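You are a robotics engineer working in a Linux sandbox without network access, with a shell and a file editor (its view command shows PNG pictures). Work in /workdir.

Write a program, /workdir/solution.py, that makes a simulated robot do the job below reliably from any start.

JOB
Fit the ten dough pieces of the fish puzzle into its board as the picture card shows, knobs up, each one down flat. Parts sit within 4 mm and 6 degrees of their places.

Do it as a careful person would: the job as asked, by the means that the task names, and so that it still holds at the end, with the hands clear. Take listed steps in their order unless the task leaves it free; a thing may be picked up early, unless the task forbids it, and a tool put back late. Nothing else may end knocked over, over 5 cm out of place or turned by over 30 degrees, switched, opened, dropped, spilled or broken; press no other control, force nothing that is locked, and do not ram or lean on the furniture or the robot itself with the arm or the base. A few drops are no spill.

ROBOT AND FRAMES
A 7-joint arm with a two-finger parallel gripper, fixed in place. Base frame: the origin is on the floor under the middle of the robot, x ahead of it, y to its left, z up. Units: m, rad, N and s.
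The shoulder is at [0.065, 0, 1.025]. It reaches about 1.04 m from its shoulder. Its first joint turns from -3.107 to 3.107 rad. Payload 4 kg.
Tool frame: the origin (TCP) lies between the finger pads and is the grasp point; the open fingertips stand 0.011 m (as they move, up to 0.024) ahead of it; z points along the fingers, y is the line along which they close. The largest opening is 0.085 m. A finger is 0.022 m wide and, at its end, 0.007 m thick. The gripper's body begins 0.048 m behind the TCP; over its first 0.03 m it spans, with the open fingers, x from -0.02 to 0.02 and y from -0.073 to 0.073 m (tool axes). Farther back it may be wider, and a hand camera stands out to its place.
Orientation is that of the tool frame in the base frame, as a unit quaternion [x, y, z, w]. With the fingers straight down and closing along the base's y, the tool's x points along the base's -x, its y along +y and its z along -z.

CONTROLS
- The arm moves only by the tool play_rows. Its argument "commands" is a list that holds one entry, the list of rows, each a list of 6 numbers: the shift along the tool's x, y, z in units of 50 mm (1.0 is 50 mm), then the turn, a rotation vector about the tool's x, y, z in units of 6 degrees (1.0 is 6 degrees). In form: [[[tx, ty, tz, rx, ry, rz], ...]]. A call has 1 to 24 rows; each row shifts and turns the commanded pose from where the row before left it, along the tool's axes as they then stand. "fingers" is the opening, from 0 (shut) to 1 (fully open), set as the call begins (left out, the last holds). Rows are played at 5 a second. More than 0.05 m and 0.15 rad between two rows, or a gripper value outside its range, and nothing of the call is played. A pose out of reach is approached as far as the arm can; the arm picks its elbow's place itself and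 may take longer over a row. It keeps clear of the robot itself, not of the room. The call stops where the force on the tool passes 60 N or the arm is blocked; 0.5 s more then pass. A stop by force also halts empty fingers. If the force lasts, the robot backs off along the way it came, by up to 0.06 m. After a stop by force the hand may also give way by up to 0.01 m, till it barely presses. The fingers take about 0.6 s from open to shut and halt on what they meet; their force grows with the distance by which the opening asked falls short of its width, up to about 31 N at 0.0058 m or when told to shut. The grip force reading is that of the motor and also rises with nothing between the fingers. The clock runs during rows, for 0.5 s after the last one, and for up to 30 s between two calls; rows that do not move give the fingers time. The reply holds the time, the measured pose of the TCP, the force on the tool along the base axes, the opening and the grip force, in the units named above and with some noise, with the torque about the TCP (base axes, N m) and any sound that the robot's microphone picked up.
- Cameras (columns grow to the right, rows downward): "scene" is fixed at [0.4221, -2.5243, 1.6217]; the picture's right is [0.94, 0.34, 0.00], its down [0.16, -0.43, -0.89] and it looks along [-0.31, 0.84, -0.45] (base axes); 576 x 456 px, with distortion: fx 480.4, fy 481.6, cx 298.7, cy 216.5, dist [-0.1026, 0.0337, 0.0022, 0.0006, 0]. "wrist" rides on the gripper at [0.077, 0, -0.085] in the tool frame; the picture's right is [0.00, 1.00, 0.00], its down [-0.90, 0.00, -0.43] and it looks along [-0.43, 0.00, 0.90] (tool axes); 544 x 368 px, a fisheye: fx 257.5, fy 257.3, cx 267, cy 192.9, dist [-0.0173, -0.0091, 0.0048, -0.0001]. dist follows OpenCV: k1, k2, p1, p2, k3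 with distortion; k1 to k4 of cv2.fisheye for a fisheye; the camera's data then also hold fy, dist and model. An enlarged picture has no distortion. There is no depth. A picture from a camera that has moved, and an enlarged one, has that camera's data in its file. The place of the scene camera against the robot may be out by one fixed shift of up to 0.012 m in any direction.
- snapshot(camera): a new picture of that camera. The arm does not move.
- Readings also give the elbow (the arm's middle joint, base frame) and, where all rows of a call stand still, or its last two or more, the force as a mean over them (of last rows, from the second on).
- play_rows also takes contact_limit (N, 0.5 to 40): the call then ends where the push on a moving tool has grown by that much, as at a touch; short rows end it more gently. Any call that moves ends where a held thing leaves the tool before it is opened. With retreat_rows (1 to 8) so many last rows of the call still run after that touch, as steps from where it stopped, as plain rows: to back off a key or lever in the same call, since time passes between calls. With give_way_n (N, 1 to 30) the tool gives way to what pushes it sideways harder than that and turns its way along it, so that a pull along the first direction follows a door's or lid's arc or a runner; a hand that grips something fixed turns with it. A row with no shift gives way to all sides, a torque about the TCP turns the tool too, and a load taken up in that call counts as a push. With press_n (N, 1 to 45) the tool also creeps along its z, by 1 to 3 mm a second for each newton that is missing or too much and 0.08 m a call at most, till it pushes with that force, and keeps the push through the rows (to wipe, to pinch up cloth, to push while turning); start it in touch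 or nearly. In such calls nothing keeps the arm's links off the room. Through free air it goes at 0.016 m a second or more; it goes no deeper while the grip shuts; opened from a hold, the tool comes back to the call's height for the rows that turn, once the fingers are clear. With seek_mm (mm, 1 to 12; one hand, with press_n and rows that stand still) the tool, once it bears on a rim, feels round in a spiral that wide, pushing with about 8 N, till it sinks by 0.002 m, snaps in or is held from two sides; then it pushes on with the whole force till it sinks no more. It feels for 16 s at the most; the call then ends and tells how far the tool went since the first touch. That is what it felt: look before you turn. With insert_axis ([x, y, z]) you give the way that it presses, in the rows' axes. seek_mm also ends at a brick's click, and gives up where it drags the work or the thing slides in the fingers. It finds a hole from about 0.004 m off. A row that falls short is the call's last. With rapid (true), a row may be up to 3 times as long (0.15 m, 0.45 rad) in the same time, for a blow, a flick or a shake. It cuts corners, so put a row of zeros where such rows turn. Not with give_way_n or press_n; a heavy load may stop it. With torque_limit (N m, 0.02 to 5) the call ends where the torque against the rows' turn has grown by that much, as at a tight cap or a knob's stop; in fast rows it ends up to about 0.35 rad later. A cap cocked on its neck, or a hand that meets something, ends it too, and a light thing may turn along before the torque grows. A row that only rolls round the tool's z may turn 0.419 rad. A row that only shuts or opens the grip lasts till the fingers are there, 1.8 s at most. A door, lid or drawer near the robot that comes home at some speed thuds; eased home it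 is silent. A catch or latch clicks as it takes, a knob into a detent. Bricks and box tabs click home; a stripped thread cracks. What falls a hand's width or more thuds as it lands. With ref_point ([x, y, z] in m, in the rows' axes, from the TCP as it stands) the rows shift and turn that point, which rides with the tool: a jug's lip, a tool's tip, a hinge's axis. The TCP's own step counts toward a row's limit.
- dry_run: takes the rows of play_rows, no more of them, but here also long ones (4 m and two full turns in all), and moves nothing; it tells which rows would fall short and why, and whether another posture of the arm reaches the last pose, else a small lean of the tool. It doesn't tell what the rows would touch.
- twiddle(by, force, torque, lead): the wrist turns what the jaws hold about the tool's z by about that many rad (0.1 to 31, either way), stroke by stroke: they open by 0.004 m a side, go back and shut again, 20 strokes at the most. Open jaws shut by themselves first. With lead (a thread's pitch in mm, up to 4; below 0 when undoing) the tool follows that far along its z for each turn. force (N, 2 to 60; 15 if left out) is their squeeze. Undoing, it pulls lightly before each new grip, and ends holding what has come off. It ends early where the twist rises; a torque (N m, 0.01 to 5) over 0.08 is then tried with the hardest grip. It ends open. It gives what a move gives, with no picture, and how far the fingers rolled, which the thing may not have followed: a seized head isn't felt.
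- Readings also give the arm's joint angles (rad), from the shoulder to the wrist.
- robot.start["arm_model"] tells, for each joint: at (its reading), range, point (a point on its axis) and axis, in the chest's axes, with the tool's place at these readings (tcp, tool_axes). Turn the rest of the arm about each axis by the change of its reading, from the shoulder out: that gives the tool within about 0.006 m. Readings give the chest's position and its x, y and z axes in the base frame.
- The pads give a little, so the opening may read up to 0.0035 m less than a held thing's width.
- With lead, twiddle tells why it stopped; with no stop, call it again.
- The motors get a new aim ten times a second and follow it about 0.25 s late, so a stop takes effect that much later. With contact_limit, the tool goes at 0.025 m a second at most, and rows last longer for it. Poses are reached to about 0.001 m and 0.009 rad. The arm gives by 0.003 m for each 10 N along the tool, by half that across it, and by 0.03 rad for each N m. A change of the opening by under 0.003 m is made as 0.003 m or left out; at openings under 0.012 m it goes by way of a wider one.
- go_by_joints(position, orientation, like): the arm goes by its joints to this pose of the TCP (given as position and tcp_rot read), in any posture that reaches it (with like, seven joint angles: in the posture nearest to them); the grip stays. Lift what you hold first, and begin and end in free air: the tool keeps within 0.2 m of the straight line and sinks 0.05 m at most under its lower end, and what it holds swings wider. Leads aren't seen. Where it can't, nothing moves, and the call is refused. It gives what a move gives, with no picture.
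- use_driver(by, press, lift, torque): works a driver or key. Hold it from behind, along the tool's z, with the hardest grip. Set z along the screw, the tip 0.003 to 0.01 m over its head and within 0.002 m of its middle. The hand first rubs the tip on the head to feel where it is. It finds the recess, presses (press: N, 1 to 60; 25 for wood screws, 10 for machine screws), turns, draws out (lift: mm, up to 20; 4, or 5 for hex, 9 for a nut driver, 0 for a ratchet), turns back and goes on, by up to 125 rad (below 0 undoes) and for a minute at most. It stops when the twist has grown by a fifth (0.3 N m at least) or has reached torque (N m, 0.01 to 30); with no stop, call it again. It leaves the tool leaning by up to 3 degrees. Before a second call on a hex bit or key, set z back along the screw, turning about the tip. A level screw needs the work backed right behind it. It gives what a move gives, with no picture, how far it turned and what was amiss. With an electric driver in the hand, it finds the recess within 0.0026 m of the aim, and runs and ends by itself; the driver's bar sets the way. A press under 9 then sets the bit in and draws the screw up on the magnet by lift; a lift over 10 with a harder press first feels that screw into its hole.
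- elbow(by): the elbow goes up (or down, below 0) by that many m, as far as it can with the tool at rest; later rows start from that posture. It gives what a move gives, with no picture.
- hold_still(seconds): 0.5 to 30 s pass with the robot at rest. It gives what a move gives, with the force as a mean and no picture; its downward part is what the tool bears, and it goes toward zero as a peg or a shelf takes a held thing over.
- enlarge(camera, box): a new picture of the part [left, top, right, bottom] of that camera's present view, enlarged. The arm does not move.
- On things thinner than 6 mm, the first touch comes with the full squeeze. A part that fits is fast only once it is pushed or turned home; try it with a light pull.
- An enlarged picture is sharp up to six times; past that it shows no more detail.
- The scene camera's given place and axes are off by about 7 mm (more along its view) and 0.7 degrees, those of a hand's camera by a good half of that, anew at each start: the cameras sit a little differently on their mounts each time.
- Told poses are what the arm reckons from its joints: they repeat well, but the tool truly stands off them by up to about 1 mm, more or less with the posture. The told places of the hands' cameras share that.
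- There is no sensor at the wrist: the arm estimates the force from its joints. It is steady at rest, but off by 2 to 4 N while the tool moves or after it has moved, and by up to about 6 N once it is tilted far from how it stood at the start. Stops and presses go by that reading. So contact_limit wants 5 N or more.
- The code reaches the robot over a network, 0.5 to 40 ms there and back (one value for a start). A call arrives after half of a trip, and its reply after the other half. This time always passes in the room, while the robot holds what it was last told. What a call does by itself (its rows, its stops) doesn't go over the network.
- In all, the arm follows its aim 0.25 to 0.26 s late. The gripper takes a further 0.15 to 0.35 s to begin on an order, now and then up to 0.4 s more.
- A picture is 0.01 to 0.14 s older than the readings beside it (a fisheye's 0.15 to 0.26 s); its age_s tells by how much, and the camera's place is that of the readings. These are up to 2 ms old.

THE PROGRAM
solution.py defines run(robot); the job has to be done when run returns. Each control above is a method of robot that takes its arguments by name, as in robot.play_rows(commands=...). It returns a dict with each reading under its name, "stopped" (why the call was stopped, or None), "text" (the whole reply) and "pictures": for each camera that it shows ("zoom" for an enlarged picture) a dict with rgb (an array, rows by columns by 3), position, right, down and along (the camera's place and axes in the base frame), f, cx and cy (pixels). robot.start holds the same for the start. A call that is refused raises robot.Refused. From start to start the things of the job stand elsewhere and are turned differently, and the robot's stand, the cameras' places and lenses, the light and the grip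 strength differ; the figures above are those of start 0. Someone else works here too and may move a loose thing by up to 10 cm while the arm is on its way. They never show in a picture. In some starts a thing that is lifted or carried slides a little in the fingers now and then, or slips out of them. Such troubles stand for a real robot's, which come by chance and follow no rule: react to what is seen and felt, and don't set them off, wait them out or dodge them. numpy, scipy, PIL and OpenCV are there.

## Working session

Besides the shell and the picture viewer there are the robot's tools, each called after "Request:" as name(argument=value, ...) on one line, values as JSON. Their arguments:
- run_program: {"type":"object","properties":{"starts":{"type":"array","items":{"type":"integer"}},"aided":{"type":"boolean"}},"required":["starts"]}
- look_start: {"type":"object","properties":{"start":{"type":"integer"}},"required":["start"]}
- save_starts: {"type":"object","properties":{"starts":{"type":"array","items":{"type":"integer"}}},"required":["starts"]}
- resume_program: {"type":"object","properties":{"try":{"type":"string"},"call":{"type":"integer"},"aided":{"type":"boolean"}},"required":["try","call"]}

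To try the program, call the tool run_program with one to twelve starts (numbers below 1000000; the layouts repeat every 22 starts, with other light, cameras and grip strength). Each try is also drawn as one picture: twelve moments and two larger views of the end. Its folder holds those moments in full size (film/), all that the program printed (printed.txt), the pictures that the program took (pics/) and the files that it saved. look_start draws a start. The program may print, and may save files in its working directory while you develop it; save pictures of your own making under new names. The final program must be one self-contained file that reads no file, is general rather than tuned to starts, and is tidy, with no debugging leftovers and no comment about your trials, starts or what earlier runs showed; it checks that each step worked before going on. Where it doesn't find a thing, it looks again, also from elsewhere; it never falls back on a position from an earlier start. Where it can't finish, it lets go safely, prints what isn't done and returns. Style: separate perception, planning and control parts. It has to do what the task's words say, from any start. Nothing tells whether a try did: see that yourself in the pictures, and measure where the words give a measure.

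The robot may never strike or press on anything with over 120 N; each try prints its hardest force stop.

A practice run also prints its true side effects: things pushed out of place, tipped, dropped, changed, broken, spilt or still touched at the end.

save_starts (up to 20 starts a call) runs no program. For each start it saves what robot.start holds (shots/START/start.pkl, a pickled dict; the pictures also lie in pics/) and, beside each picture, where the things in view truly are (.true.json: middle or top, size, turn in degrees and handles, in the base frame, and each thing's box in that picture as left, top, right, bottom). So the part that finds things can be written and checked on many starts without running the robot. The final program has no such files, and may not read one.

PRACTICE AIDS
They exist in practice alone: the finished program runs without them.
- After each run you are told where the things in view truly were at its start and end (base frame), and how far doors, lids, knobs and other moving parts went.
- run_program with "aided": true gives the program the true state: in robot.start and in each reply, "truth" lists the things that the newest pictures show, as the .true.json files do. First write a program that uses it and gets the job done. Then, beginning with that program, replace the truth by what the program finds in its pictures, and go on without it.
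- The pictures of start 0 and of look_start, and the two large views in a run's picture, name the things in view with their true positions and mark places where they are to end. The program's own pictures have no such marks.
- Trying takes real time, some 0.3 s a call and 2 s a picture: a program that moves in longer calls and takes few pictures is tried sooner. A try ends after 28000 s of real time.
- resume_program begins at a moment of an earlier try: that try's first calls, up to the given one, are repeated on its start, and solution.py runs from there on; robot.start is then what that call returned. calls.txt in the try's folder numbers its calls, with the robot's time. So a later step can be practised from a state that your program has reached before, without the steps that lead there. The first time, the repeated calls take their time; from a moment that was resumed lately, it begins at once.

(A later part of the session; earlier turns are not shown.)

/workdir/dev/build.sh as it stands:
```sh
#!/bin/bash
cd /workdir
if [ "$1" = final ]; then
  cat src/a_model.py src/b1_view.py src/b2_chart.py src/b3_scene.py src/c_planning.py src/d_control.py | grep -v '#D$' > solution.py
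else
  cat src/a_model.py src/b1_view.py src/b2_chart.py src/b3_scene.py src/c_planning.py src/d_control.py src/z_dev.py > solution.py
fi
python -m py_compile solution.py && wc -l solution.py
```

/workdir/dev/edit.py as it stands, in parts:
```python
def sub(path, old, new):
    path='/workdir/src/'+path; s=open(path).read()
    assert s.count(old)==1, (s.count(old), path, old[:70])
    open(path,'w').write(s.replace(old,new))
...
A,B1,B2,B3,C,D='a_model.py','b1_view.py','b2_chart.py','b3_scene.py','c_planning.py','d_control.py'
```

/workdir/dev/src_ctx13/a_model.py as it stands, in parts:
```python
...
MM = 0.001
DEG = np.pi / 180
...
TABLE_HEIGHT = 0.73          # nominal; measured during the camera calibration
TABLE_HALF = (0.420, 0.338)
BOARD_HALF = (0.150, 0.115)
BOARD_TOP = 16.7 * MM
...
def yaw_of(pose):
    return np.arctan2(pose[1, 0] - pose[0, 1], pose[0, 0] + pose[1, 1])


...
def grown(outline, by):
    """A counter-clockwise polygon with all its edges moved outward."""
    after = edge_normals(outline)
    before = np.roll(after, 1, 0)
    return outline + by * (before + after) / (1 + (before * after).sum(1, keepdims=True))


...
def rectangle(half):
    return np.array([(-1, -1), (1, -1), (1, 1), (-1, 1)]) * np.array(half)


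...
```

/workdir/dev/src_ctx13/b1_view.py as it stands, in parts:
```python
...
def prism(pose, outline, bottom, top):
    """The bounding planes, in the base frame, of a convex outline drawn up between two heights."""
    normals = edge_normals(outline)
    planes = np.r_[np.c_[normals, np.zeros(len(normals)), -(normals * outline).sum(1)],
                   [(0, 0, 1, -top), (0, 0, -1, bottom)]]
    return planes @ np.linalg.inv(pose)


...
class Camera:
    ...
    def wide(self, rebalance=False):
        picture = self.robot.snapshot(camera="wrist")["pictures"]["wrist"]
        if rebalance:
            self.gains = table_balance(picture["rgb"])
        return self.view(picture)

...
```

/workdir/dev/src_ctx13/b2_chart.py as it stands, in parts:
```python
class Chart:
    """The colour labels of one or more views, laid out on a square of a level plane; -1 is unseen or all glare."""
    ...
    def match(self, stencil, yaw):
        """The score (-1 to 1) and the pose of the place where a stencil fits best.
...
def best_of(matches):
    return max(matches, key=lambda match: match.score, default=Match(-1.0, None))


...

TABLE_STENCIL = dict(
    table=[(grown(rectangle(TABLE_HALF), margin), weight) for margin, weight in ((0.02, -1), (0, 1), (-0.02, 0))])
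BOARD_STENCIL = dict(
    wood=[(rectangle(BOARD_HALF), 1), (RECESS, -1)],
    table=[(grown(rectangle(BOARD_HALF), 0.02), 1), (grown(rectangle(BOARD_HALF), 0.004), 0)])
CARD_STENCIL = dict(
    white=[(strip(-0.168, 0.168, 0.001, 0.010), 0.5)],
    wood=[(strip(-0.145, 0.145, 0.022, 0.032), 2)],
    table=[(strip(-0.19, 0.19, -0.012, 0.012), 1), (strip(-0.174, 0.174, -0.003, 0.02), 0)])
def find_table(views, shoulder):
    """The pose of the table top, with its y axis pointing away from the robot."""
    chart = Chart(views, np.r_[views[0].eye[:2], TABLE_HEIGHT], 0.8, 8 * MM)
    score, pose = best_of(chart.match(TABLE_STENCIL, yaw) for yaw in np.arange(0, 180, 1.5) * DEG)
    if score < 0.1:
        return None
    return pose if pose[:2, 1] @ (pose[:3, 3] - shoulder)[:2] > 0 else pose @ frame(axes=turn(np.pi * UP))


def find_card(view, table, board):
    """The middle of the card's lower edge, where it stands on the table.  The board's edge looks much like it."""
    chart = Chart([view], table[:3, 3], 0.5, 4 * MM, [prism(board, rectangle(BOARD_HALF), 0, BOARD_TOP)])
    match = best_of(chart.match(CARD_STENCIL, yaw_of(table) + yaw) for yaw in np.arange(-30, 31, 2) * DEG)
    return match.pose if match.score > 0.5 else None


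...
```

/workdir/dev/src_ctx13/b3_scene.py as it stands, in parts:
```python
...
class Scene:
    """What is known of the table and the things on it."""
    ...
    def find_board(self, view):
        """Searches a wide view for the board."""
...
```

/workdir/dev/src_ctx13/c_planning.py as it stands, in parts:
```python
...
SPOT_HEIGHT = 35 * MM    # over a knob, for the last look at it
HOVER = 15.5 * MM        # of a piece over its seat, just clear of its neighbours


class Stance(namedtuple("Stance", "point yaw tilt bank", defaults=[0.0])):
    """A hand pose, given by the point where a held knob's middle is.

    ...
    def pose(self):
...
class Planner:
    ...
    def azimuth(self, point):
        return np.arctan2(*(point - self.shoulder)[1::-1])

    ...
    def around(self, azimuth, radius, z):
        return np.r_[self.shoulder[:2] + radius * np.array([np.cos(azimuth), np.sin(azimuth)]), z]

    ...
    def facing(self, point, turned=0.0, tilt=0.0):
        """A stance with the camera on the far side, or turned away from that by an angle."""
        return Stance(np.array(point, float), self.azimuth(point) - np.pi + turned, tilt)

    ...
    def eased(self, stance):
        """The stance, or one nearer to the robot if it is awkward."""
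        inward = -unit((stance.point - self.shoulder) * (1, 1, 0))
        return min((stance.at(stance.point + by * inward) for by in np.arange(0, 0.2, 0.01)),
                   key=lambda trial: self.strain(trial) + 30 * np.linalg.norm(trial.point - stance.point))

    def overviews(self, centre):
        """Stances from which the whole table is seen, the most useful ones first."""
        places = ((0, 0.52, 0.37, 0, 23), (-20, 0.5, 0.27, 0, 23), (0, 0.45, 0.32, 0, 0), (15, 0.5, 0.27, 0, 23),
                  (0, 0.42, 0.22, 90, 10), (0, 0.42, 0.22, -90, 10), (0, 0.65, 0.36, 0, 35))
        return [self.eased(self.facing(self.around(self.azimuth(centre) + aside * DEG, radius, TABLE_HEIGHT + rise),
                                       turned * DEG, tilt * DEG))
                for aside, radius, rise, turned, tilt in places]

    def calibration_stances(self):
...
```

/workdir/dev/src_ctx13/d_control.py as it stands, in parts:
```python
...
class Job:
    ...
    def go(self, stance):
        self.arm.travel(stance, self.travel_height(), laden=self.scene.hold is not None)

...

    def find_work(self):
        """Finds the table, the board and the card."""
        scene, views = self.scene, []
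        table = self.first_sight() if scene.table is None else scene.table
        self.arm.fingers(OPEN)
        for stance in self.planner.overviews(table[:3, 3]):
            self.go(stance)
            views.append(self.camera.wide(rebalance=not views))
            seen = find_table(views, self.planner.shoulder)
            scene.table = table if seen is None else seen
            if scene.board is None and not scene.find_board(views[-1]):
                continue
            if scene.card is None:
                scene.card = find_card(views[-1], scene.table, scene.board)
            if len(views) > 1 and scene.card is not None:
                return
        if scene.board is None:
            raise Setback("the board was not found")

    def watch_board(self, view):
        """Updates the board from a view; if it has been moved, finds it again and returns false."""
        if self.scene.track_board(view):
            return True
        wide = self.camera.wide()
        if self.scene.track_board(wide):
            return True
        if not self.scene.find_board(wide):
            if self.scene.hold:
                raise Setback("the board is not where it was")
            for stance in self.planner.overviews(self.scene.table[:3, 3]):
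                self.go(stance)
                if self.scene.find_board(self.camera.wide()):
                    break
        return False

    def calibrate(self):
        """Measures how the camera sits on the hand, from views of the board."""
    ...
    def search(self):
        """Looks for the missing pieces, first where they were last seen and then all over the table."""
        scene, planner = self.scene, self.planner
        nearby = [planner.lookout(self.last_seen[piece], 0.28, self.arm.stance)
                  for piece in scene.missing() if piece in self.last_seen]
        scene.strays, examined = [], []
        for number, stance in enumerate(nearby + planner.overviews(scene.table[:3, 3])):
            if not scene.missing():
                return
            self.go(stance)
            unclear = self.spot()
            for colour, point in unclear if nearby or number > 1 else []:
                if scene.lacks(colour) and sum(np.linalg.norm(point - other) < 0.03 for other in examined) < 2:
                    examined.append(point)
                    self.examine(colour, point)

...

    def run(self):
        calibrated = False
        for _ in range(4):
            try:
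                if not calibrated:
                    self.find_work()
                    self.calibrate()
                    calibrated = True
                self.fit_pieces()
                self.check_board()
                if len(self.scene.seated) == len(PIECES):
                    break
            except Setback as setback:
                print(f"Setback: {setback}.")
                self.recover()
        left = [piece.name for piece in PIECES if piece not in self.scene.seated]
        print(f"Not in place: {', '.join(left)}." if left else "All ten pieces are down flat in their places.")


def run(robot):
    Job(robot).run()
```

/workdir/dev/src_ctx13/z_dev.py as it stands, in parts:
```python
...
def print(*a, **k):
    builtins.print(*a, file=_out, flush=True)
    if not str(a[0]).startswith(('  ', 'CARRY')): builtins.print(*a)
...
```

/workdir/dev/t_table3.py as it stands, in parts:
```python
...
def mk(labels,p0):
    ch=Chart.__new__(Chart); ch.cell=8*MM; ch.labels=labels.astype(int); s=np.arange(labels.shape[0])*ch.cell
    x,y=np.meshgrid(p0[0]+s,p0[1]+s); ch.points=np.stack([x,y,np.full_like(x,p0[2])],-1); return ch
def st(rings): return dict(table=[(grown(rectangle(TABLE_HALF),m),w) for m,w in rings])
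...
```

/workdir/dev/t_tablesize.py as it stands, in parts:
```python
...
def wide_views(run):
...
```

View /tmp/v.png

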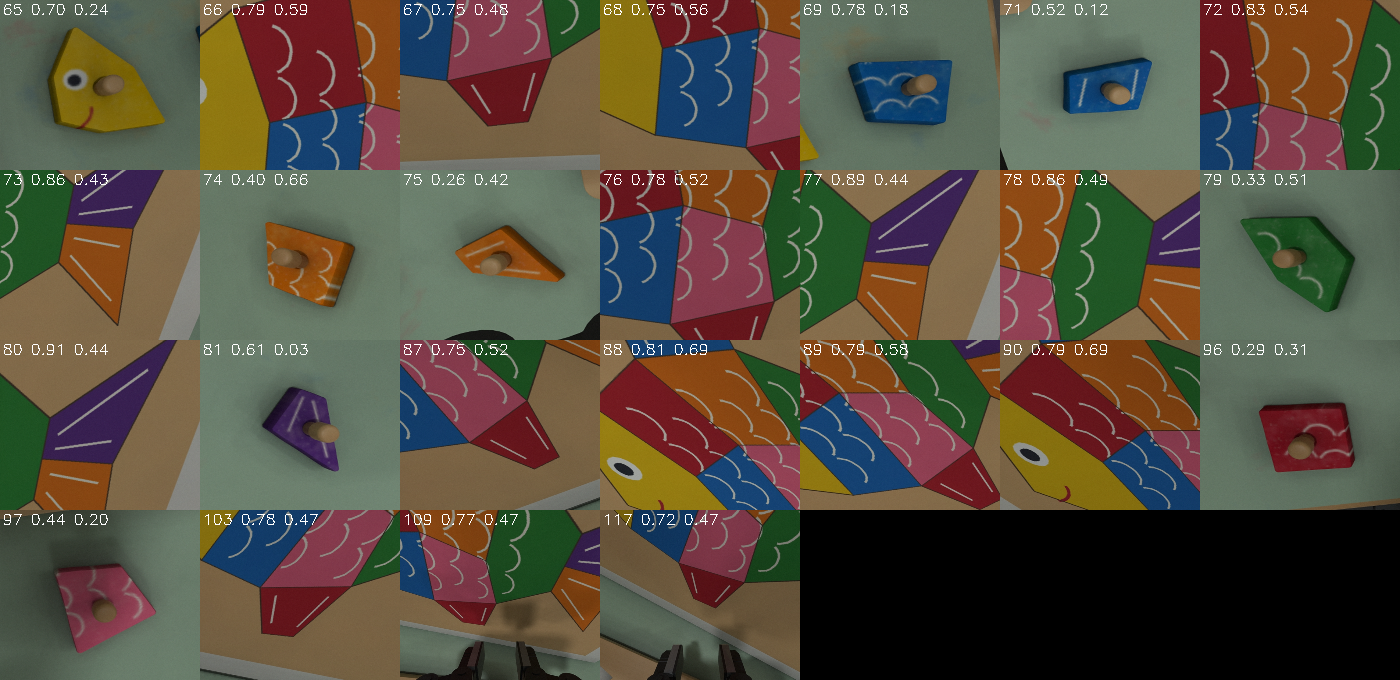

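```bash
cd /workdir && cat > dev/t_table4.py <<'E'
exec(open('/workdir/dev/t_tablesize.py').read().split('def one')[0])
TRUE=eval(open('/workdir/dev/t_table3.py').read().split('TRUE=')[1].split('\n')[0])
def stn(rings): return dict(table=[(grown(rectangle(TABLE_HALF),m),w) for m,w in rings])
V={'old':((0.02,-1),(0,1),(-0.02,0)),
   'w50z':((0.05,-1),(0.008,0),(-0.008,1),(-0.05,0)),
   'w60z':((0.06,-1),(0.008,0),(-0.008,1),(-0.06,0)),
   'w60Z':((0.06,-1),(0.016,0),(-0.016,1),(-0.06,0)),
   }
def one(run):
    vs=wide_views(run); s=int(run.split('start')[1]); t=np.array(TRUE[s%22])*MM; out=[]
    low=[v for v in vs[3:] if np.linalg.norm(v.eye-vs[1].eye)>0.04 and np.linalg.norm(v.eye-vs[2].eye)>0.04 and v.eye[2]>1.05][:1]
    for tag,vv in (('two',vs[1:3]),('three',vs[1:3]+low)):
        if tag=='three' and not low: continue
        for dz in (-0.01,0,0.01):
            ch=Chart(vv,np.r_[vv[0].eye[:2],TABLE_HEIGHT+dz],0.8,8*MM)
            for k,rings in V.items():
                S=stn(rings); ms=[(ch.match(S,y*DEG),y) for y in (42,43.5,45,46.5,48,132,133.5,135,136.5,138)]
                ok=lambda m,y: abs(y-135)<8 and np.linalg.norm(m.pose[:2,3]-t)<0.06
                b,y=max(ms,key=lambda e:e[0].score)
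                out.append((tag,dz,k,s,b.score,best_of(m for m,y in ms if ok(m,y)).score-best_of(m for m,y in ms if not ok(m,y)).score,np.linalg.norm(b.pose[:2,3]-t)*1e3,y-135))
    return out
if __name__=='__main__':
    runs={}
    for r in sorted(glob.glob('/workdir/runs/0[5-8]*_start*')):
        if os.path.exists(r+'/pics/001_wrist.json') and open(r+'/calls.txt').readline().split()[-1]=='snapshot': runs[r.split('start')[1]]=r
    with Pool(2) as P: O=sum(P.map(one,runs.values()),[])
    for tag in ('two','three'):
      for k in V:
        for dz in (-0.01,0,0.01):
            A=np.array([o[3:] for o in O if o[:3]==(tag,dz,k)]); w=A[:,2].argsort()[:3]
            print(tag,k,dz,len(A),'score min %.2f'%A[:,1].min(),'wrong',(A[:,2]<=0).sum(),[(int(A[i,0]),round(A[i,2],2)) for i in w],'err med %.0f max %.0f'%(np.median(A[:,3]),A[:,3].max()),'yaw',abs(A[:,4]).max())
E
time python dev/t_table4.py
```

```text
two old -0.01 39 score min 0.36 wrong 0 [(95, 0.01), (89, 0.02), (98, 0.03)] err med 5 max 21 yaw 0.0
two old 0 39 score min 0.35 wrong 1 [(106, -0.01), (62, 0.06), (112, 0.06)] err med 7 max 111 yaw 90.0
two old 0.01 39 score min 0.30 wrong 3 [(85, -0.02), (106, -0.01), (96, -0.0)] err med 17 max 112 yaw 90.0
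two w50z -0.01 39 score min 0.50 wrong 0 [(98, 0.18), (95, 0.2), (91, 0.2)] err med 6 max 14 yaw 3.0
two w50z 0 39 score min 0.45 wrong 0 [(85, 0.16), (112, 0.17), (106, 0.2)] err med 5 max 14 yaw 1.5
two w50z 0.01 39 score min 0.34 wrong 0 [(85, 0.04), (112, 0.05), (106, 0.13)] err med 7 max 22 yaw 1.5
two w60z -0.01 39 score min 0.46 wrong 0 [(85, 0.19), (98, 0.19), (101, 0.2)] err med 6 max 17 yaw 3.0
two w60z 0 39 score min 0.42 wrong 0 [(85, 0.13), (112, 0.19), (88, 0.2)] err med 5 max 16 yaw 1.5
two w60z 0.01 39 score min 0.34 wrong 0 [(85, 0.04), (112, 0.09), (88, 0.14)] err med 7 max 22 yaw 1.5
two w60Z -0.01 39 score min 0.48 wrong 0 [(101, 0.2), (85, 0.21), (98, 0.23)] err med 13 max 23 yaw 3.0
two w60Z 0 39 score min 0.43 wrong 0 [(85, 0.13), (88, 0.22), (101, 0.23)] err med 11 max 22 yaw 1.5
two w60Z 0.01 39 score min 0.34 wrong 0 [(85, 0.03), (112, 0.16), (88, 0.22)] err med 8 max 21 yaw 3.0
three old -0.01 33 score min 0.42 wrong 0 [(95, 0.01), (89, 0.02), (98, 0.03)] err med 5 max 21 yaw 0.0
three old 0 33 score min 0.44 wrong 0 [(106, 0.02), (112, 0.06), (88, 0.11)] err med 6 max 22 yaw 0.0
three old 0.01 33 score min 0.34 wrong 1 [(85, -0.05), (106, 0.01), (112, 0.01)] err med 16 max 108 yaw 90.0
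three w50z -0.01 33 score min 0.60 wrong 0 [(98, 0.18), (95, 0.2), (89, 0.21)] err med 5 max 17 yaw 1.5
three w50z 0 33 score min 0.54 wrong 0 [(85, 0.17), (112, 0.19), (88, 0.23)] err med 5 max 14 yaw 1.5
three w50z 0.01 33 score min 0.43 wrong 0 [(85, 0.05), (112, 0.07), (105, 0.15)] err med 6 max 16 yaw 1.5
three w60z -0.01 33 score min 0.56 wrong 0 [(98, 0.18), (85, 0.21), (95, 0.22)] err med 6 max 17 yaw 3.0
three w60z 0 33 score min 0.52 wrong 0 [(85, 0.16), (112, 0.2), (88, 0.22)] err med 5 max 14 yaw 1.5
three w60z 0.01 33 score min 0.42 wrong 0 [(85, 0.05), (112, 0.1), (88, 0.16)] err med 6 max 16 yaw 1.5
three w60Z -0.01 33 score min 0.59 wrong 0 [(85, 0.22), (0, 0.23), (98, 0.23)] err med 16 max 24 yaw 1.5
three w60Z 0 33 score min 0.54 wrong 0 [(85, 0.16), (0, 0.23), (98, 0.24)] err med 13 max 24 yaw 1.5
three w60Z 0.01 33 score min 0.43 wrong 0 [(85, 0.05), (112, 0.17), (0, 0.23)] err med 7 max 14 yaw 3.0
real	0m22.096s
user	0m41.893s
sys	0m1.096s
```

```bash
cd /workdir && cat > dev/t_table5.py <<'E'
exec(open('/workdir/dev/t_table3.py').read().split("V={")[0])
V={'old':((0.02,-1),(0,1),(-0.02,0)),
   'w50z':((0.05,-1),(0.008,0),(-0.008,1),(-0.05,0)),
   'w60z':((0.06,-1),(0.008,0),(-0.008,1),(-0.06,0)),
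   'w50zi':((0.05,-1),(0.008,0),(-0.008,1),(-0.05,0.1)),
   }
def one(r):
    run,s,tag,labels,p0=r; ch=mk(labels,p0); out={}; t=np.array(TRUE[s%22])*MM
    az=lambda p: np.arctan2(p[1],p[0]-0.065)
    for k,rings in V.items():
        S=st(rings); ms=[ch.match(S,y*DEG) for y in np.arange(0,180,4.5)]
        b=best_of(ms); far=best_of(m for m in ms if np.linalg.norm(m.pose[:2,3]-t)>0.2); near=best_of(m for m in ms if np.linalg.norm(m.pose[:2,3]-t)<=0.2)
        out[k]=(s,b.score,near.score-far.score,np.linalg.norm(b.pose[:2,3]-t)*1e3,(az(b.pose[:2,3])-az(t))/DEG)
    return out
if __name__=='__main__':
    with Pool(2) as P: O=P.map(one,[r for r in R if r[2]=='first'])
    for k in V:
        A=np.array([o[k] for o in O]); print(k,'score min %.2f'%A[:,1].min()); print(A[A[:,2].argsort()[:5]])
E
time python dev/t_table5.py
```

```text
old score min 0.18
[[  85.      0.18    0.01   15.57    1.14]
 [1046.      0.23    0.03   67.03   -4.77]
 [1040.      0.24    0.04  113.35   -4.73]
 [1002.      0.27    0.06   12.53    0.92]
 [  92.      0.28    0.06    4.57   -0.34]]
w50z score min 0.22
[[  85.      0.22   -0.02  528.57   35.65]
 [1093.      0.26   -0.    609.41  -42.08]
 [  82.      0.3     0.01    6.62   -0.21]
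 [1079.      0.29    0.03  100.98   -6.53]
 [1002.      0.31    0.04    6.21    0.45]]
w60z score min 0.21
[[  92.      0.3    -0.04  525.    -34.09]
 [1079.      0.29   -0.03  477.06  -34.97]
 [  85.      0.21   -0.02  528.57   35.65]
 [  82.      0.3    -0.    574.91  -39.82]
 [1093.      0.26    0.     94.04   -4.17]]
w50zi score min 0.21
[[1079.      0.24    0.     13.56    0.34]
 [  85.      0.21    0.      8.05    0.66]
 [1093.      0.23    0.     10.02   -0.78]
 [  92.      0.25    0.01   12.53   -0.87]
 [1046.      0.26    0.03   72.01   -5.27]]
real	0m46.171s
user	1m20.595s
sys	0m9.975s
```

```bash
cd /workdir && cat > dev/t_table5.py <<'E'
exec(open('/workdir/dev/t_table3.py').read().split("V={")[0])
W=((0.06,-1),(0.008,0),(-0.008,1),(-0.06,0))
def wi(w,rings=W): return dict(st(rings),white=[(grown(rectangle(TABLE_HALF),-0.06),-w)])
V={'w0':st(W),'w.1':wi(0.1),'w.25':wi(0.25),'w.5':wi(0.5)}
def one(r):
    run,s,tag,labels,p0=r; ch=mk(labels,p0); out={}; t=np.array(TRUE[s%22])*MM
    az=lambda p: np.arctan2(p[1],p[0]-0.065)
    lim=0.2 if tag=='first' else 0.05
    for k,S in V.items():
        ms=[ch.match(S,y*DEG) for y in np.arange(0,180,9)]
        b=best_of(ms); far=best_of(m for m in ms if np.linalg.norm(m.pose[:2,3]-t)>lim); near=best_of(m for m in ms if np.linalg.norm(m.pose[:2,3]-t)<=lim)
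        out[k]=(s,b.score,(near.score-far.score)/b.score,np.linalg.norm(b.pose[:2,3]-t)*1e3,(az(b.pose[:2,3])-az(t))/DEG)
    return out
if __name__=='__main__':
  for tag in ('first','one','two'):
    with Pool(2) as P: O=P.map(one,[r for r in R if r[2]==tag])
    for k in V:
        A=np.array([o[k] for o in O]); print(tag,k,'score min %.2f'%A[:,1].min(),'err med %.0f max %.0f'%(np.median(A[:,3]),A[:,3].max()),[(int(a[0]),round(a[2],2)) for a in A[A[:,2].argsort()[:4]]])
E
time python dev/t_table5.py
```

```text
first w0 score min 0.21 err med 13 max 575 [(1079, -0.27), (92, -0.25), (85, -0.07), (82, -0.0)]
first w.1 score min 0.25 err med 12 max 123 [(85, 0.12), (82, 0.15), (1046, 0.19), (1002, 0.23)]
first w.25 score min 0.26 err med 12 max 123 [(1046, 0.28), (1002, 0.35), (1102, 0.37), (1016, 0.41)]
first w.5 score min 0.24 err med 12 max 123 [(1099, 0.36), (86, 0.48), (1113, 0.51), (1054, 0.51)]
one w0 score min 0.36 err med 5 max 16 [(106, 0.21), (88, 0.25), (105, 0.26), (83, 0.27)]
one w.1 score min 0.42 err med 5 max 16 [(106, 0.18), (88, 0.21), (105, 0.22), (83, 0.23)]
one w.25 score min 0.47 err med 5 max 16 [(106, 0.16), (88, 0.17), (83, 0.19), (110, 0.23)]
one w.5 score min 0.54 err med 5 max 16 [(88, 0.13), (83, 0.14), (110, 0.17), (104, 0.2)]
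two w0 score min 0.40 err med 5 max 16 [(106, 0.26), (84, 0.29), (85, 0.31), (96, 0.34)]
two w.1 score min 0.45 err med 5 max 16 [(85, 0.27), (38, 0.31), (1006, 0.32), (88, 0.34)]
two w.25 score min 0.51 err med 5 max 16 [(85, 0.24), (1006, 0.28), (90, 0.3), (88, 0.32)]
two w.5 score min 0.57 err med 5 max 16 [(83, 0.22), (85, 0.22), (90, 0.25), (88, 0.28)]
real	0m53.288s
user	1m36.305s
sys	0m7.970s
```

```bash
cd /workdir && cat dev/edit.py && python - <<'E'
exec(open('/workdir/dev/edit.py').read())
sub(B2,'''TABLE_STENCIL = dict(
    table=[(grown(rectangle(TABLE_HALF), margin), weight) for margin, weight in ((0.02, -1), (0, 1), (-0.02, 0))])
''','''TABLE_STENCIL = dict(
    table=[(grown(rectangle(TABLE_HALF), margin * MM), weight)
           for margin, weight in ((60, -1), (8, 0), (-8, 1), (-60, 0))],
    white=[(grown(rectangle(TABLE_HALF), -60 * MM), -0.2)])
''')
sub(B2,'''    if score < 0.1:
        return None
    return pose if''','''    if score < 0.15:
        return None
    return pose if''')
sub(B2,'''def find_card(view, table, board):''','''def find_card(views, table, board):''')
sub(B2,'''    chart = Chart([view], table[:3, 3], 0.5, 4 * MM, [prism(board, rectangle(BOARD_HALF), 0, BOARD_TOP)])
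    match = best_of(chart.match(CARD_STENCIL, yaw_of(table) + yaw) for yaw in np.arange(-30, 31, 2) * DEG)
''','''    solids = [prism(board, rectangle(BOARD_HALF), 0, BOARD_TOP)]
    charts = [Chart([view], table[:3, 3], 0.5, 4 * MM, solids) for view in views]
    match = best_of(chart.match(CARD_STENCIL, yaw_of(table) + yaw)
                    for chart in charts for yaw in np.arange(-30, 31, 2) * DEG)
''')
sub(C,'''    def overviews(self, centre):
        """Stances from which the whole table is seen, the most useful ones first."""
        places = ((0, 0.52, 0.37, 0, 23), (-20, 0.5, 0.27, 0, 23), (0, 0.45, 0.32, 0, 0), (15, 0.5, 0.27, 0, 23),
                  (0, 0.42, 0.22, 90, 10), (0, 0.42, 0.22, -90, 10), (0, 0.65, 0.36, 0, 35))
        return [self.eased(self.facing(self.around(self.azimuth(centre) + aside * DEG, radius, TABLE_HEIGHT + rise),
                                       turned * DEG, tilt * DEG))
                for aside, radius, rise, turned, tilt in places]
''','''    def overview(self, table, place):
        """The stance at one of the places from which the whole table is seen."""
        aside, radius, rise, turned, tilt = place
        point = self.around(self.azimuth(table[:3, 3]) + aside * DEG, radius, TABLE_HEIGHT + rise)
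        return self.eased(self.facing(point, turned * DEG, tilt * DEG))
''')
sub(C,'''HOVER = 15.5 * MM        # of a piece over its seat, just clear of its neighbours
''','''HOVER = 15.5 * MM        # of a piece over its seat, just clear of its neighbours
# Places for a view of the whole table, the most useful first: azimuth, radius, height, turn and tilt (degrees, m).
OVERVIEWS = ((0, 0.52, 0.37, 0, 23), (-20, 0.5, 0.27, 0, 23), (0, 0.45, 0.32, 0, 0), (15, 0.5, 0.27, 0, 23),
             (0, 0.42, 0.22, 90, 10), (0, 0.42, 0.22, -90, 10), (0, 0.65, 0.36, 0, 35))
''')
sub(D,'''    def find_work(self):
        """Finds the table, the board and the card."""
''','''    def find_work(self, least_views):
        """Finds the table, the board and the card.  Each view is aimed by what the earlier ones have shown."""
''')
sub(D,'''        for stance in self.planner.overviews(table[:3, 3]):
            self.go(stance)
            views.append(self.camera.wide(rebalance=not views))
            seen = find_table(views, self.planner.shoulder)
            scene.table = table if seen is None else seen
            if scene.board is None and not scene.find_board(views[-1]):
                continue
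            if scene.card is None:
                scene.card = find_card(views[-1], scene.table, scene.board)
            if len(views) > 1 and scene.card is not None:
                return
''','''        for place in OVERVIEWS:
            self.go(self.planner.overview(table, place))
            views.append(self.camera.wide(rebalance=not views))
            seen = find_table(views, self.planner.shoulder)
            table = scene.table = table if seen is None else seen
            if scene.board is None and not scene.find_board(views[-1]):
                continue
            if (card := find_card(views, table, scene.board)) is not None:
                scene.card = card
                print("   table", table[:2, 3], yaw_of(table) / DEG, "card", card[:2, 3], yaw_of(card) / DEG)  #D
                if len(views) >= least_views:
                    return
''')
sub(D,'''            for stance in self.planner.overviews(self.scene.table[:3, 3]):
                self.go(stance)
''','''            for place in OVERVIEWS:
                self.go(self.planner.overview(self.scene.table, place))
''')
sub(D,'''enumerate(nearby + planner.overviews(scene.table[:3, 3])):''','''enumerate(nearby + [planner.overview(scene.table, place) for place in OVERVIEWS]):''')
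sub(D,'''    def run(self):
        calibrated = False
        for _ in range(4):
            try:
                if not calibrated:
                    self.find_work()
                    self.calibrate()
''','''    def run(self):
        """Works in rounds.  If pieces are left, the next round surveys the table afresh, from more places."""
        calibrated = False
        for least_views in range(2, 6):
            try:
                self.scene.loose.clear()
                self.find_work(least_views)
                if not calibrated:
                    self.calibrate()
''')
E
grep -n 'overviews\|find_card' src/*.py; dev/build.sh
```

```text
def sub(path, old, new):
    path='/workdir/src/'+path; s=open(path).read()
    assert s.count(old)==1, (s.count(old), path, old[:70])
    open(path,'w').write(s.replace(old,new))
def between(path, a, b, new):
    path='/workdir/src/'+path; s=open(path).read()
    assert s.count(a)==1, (s.count(a), a); i=s.index(a); j=s.index(b,i+1)
    open(path,'w').write(s[:i]+new+s[j:])
A,B1,B2,B3,C,D='a_model.py','b1_view.py','b2_chart.py','b3_scene.py','c_planning.py','d_control.py'
src/b2_chart.py:80:def find_card(views, table, board):
src/d_control.py:204:            if (card := find_card(views, table, scene.board)) is not None:
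2057 solution.py
```

```bash
cd /workdir && cat > dev/t_card9.py <<'E'
exec(open('/workdir/dev/t_tablesize.py').read().split('def one')[0])
import builtins
def print(*a,**k):
    if not str(a[0]).startswith('  '): builtins.print(*a,**k)
def one(run):
    vs=wide_views(run)[1:]; sh=np.array([0.065,0,1.025]); sc=Scene(); sc.table=find_table(vs[:1],sh); ok=sc.find_board(vs[0]); out=[]
    for n in (1,2,5):
        t0=time.time(); t=find_table(vs[:n],sh); c=find_card(vs[:n],t,sc.board)
        out.append(np.r_[t[:2,3]*1e3,yaw_of(t)/DEG,c[:2,3]*1e3,yaw_of(c)/DEG,time.time()-t0] if c is not None else np.full(7,np.nan))
    return int(run.split('start')[1]),ok,np.array(out)
if __name__=='__main__':
    runs={}
    for r in sorted(glob.glob('/workdir/runs/0[5-8]*_start*')):
        if os.path.exists(r+'/pics/001_wrist.json') and open(r+'/calls.txt').readline().split()[-1]=='snapshot': runs[r.split('start')[1]]=r
    with Pool(2) as P: O=P.map(one,runs.values())
    for s,ok,A in sorted(O,key=lambda e:e[0]%22): print(s%22,s,ok,np.int32(np.round(A[1,:6])),np.int32(np.round(A[0]-A[1]))[:6],np.int32(np.round(A[2]-A[1]))[:6])
    print(A[:,6])
E
time python dev/t_card9.py
```

```text
0 0 True [480 508 -45 548 644 -45] [0 0 0 0 0 0] [0 8 0 0 0 0]
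0 88 True [478 504 -45 542 640 -45] [0 0 0 0 0 0] [0 8 0 0 0 0]
0 110 True [477 505 -45 541 641 -45] [0 0 0 0 0 0] [0 0 0 0 0 0]
1 89 True [482 499 -45 566 587 -43] [ 8  8  0  8 -8  0] [0 0 0 0 0 0]
1 111 True [487 502 -45 571 582 -43] [ 0  0  0  4 -4  0] [0 0 0 0 0 0]
2 90 True [580 476 -45 652 568 -53] [0 0 0 0 0 0] [0 0 0 0 0 0]
2 112 True [587 459 -44 647 551 -54] [0 0 0 0 0 0] [0 0 0 0 0 0]
3 91 True [479 504 -45 495 612 -45] [8 8 0 0 0 0] [8 0 0 0 0 0]
4 92 True [546 433 -45 634 529 -49] [0 8 0 0 0 0] [0 0 0 0 0 0]
5 93 True [447 471 -45 567 539 -39] [ 0  0  0  4 -4  0] [0 0 0 0 0 0]
6 94 True [518 463 -45 638 507 -37] [0 0 0 0 0 0] [0 0 0 0 0 0]
7 95 True [548 429 -45 684 473 -45] [8 8 0 0 0 0] [0 0 0 0 0 0]
8 96 True [544 430 -44 704 482 -46] [ 0  8 -2  0 -4  0] [ 0  8 -2  0 -4  0]
9 97 True [435 466 -45 531 550 -39] [ 0  0  0  0  0 -2] [8 0 0 0 0 0]
10 98 True [591 469 -45 607 573 -41] [-8 -8  0  0  0  0] [-8 -8  0  0  0  2]
11 99 True [628 505 -45 684 601 -49] [0 0 0 0 0 0] [ 0  0  0 -4  4 -2]
12 78 True [658 471 -45 766 503 -31] [0 0 0 0 0 0] [0 0 0 0 0 0]
12 100 True [660 469 -45 768 509 -31] [0 0 0 0 0 0] [0 0 0 0 0 0]
13 79 True [622 504 -45 782 528 -45] [0 0 0 0 0 0] [0 0 0 0 0 0]
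13 101 True [626 504 -45 786 532 -45] [0 0 0 0 0 0] [0 0 0 0 0 0]
14 80 True [447 471 -45 583 495 -43] [0 0 0 0 0 0] [0 0 0 0 0 0]
14 102 True [447 474 -45 587 494 -43] [0 0 0 4 0 0] [0 0 2 0 0 2]
15 81 True [553 515 -45 601 639 -47] [0 0 0 0 0 0] [0 0 0 0 0 0]
15 103 True [554 506 -45 602 630 -47] [0 0 0 0 0 0] [0 0 0 0 0 0]
16 82 True [519 404 -47 551 512 -47] [-8 -8  0  0 -4  0] [-8 -8  0  0  0  0]
16 1006 True [522 395 -45 550 511 -47] [ 0  0  0  4 -4  2] [0 0 0 0 0 0]
16 38 True [511 391 -45 551 503 -45] [0 0 0 0 0 0] [0 8 0 0 0 0]
16 104 True [513 399 -45 553 515 -47] [0 0 0 0 0 0] [0 0 0 0 0 0]
17 83 True [479 503 -45 599 567 -39] [8 0 0 0 0 0] [0 0 0 0 0 0]
17 105 True [479 489 -44 595 561 -40] [ 8  8 -2  4  0  0] [ 8  8 -2  4  0  0]
18 84 True [555 428 -44 699 452 -52] [ 8  8  0  4 -8  0] [-8  0 -3  0 -4  1]
18 62 True [562 428 -44 706 448 -50] [0 0 0 0 0 0] [0 0 0 0 0 0]
18 106 True [548 433 -44 696 449 -50] [8 0 0 0 0 0] [0 0 0 0 0 0]
19 85 True [552 418 -44 628 546 -40] [ 0  0  0 16 -8  2] [  0   0   0   8 -12   0]
19 107 True [556 428 -45 640 548 -43] [ 0  8  0  0 -4  0] [ 0  0  0 -4  4  0]
20 86 True [628 431 -45 696 503 -39] [0 0 0 0 0 0] [0 0 0 0 0 0]
20 108 True [631 443 -45 699 507 -39] [0 0 0 0 0 0] [0 0 0 0 0 0]
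21 87 True [514 399 -45 630 479 -43] [0 0 0 0 0 0] [8 0 0 0 0 0]
21 109 True [507 399 -45 619 479 -43] [0 0 0 0 0 0] [0 0 0 0 0 0]
[1.22 1.89 3.12]
real	2m28.181s
user	4m45.144s
sys	0m2.353s
```

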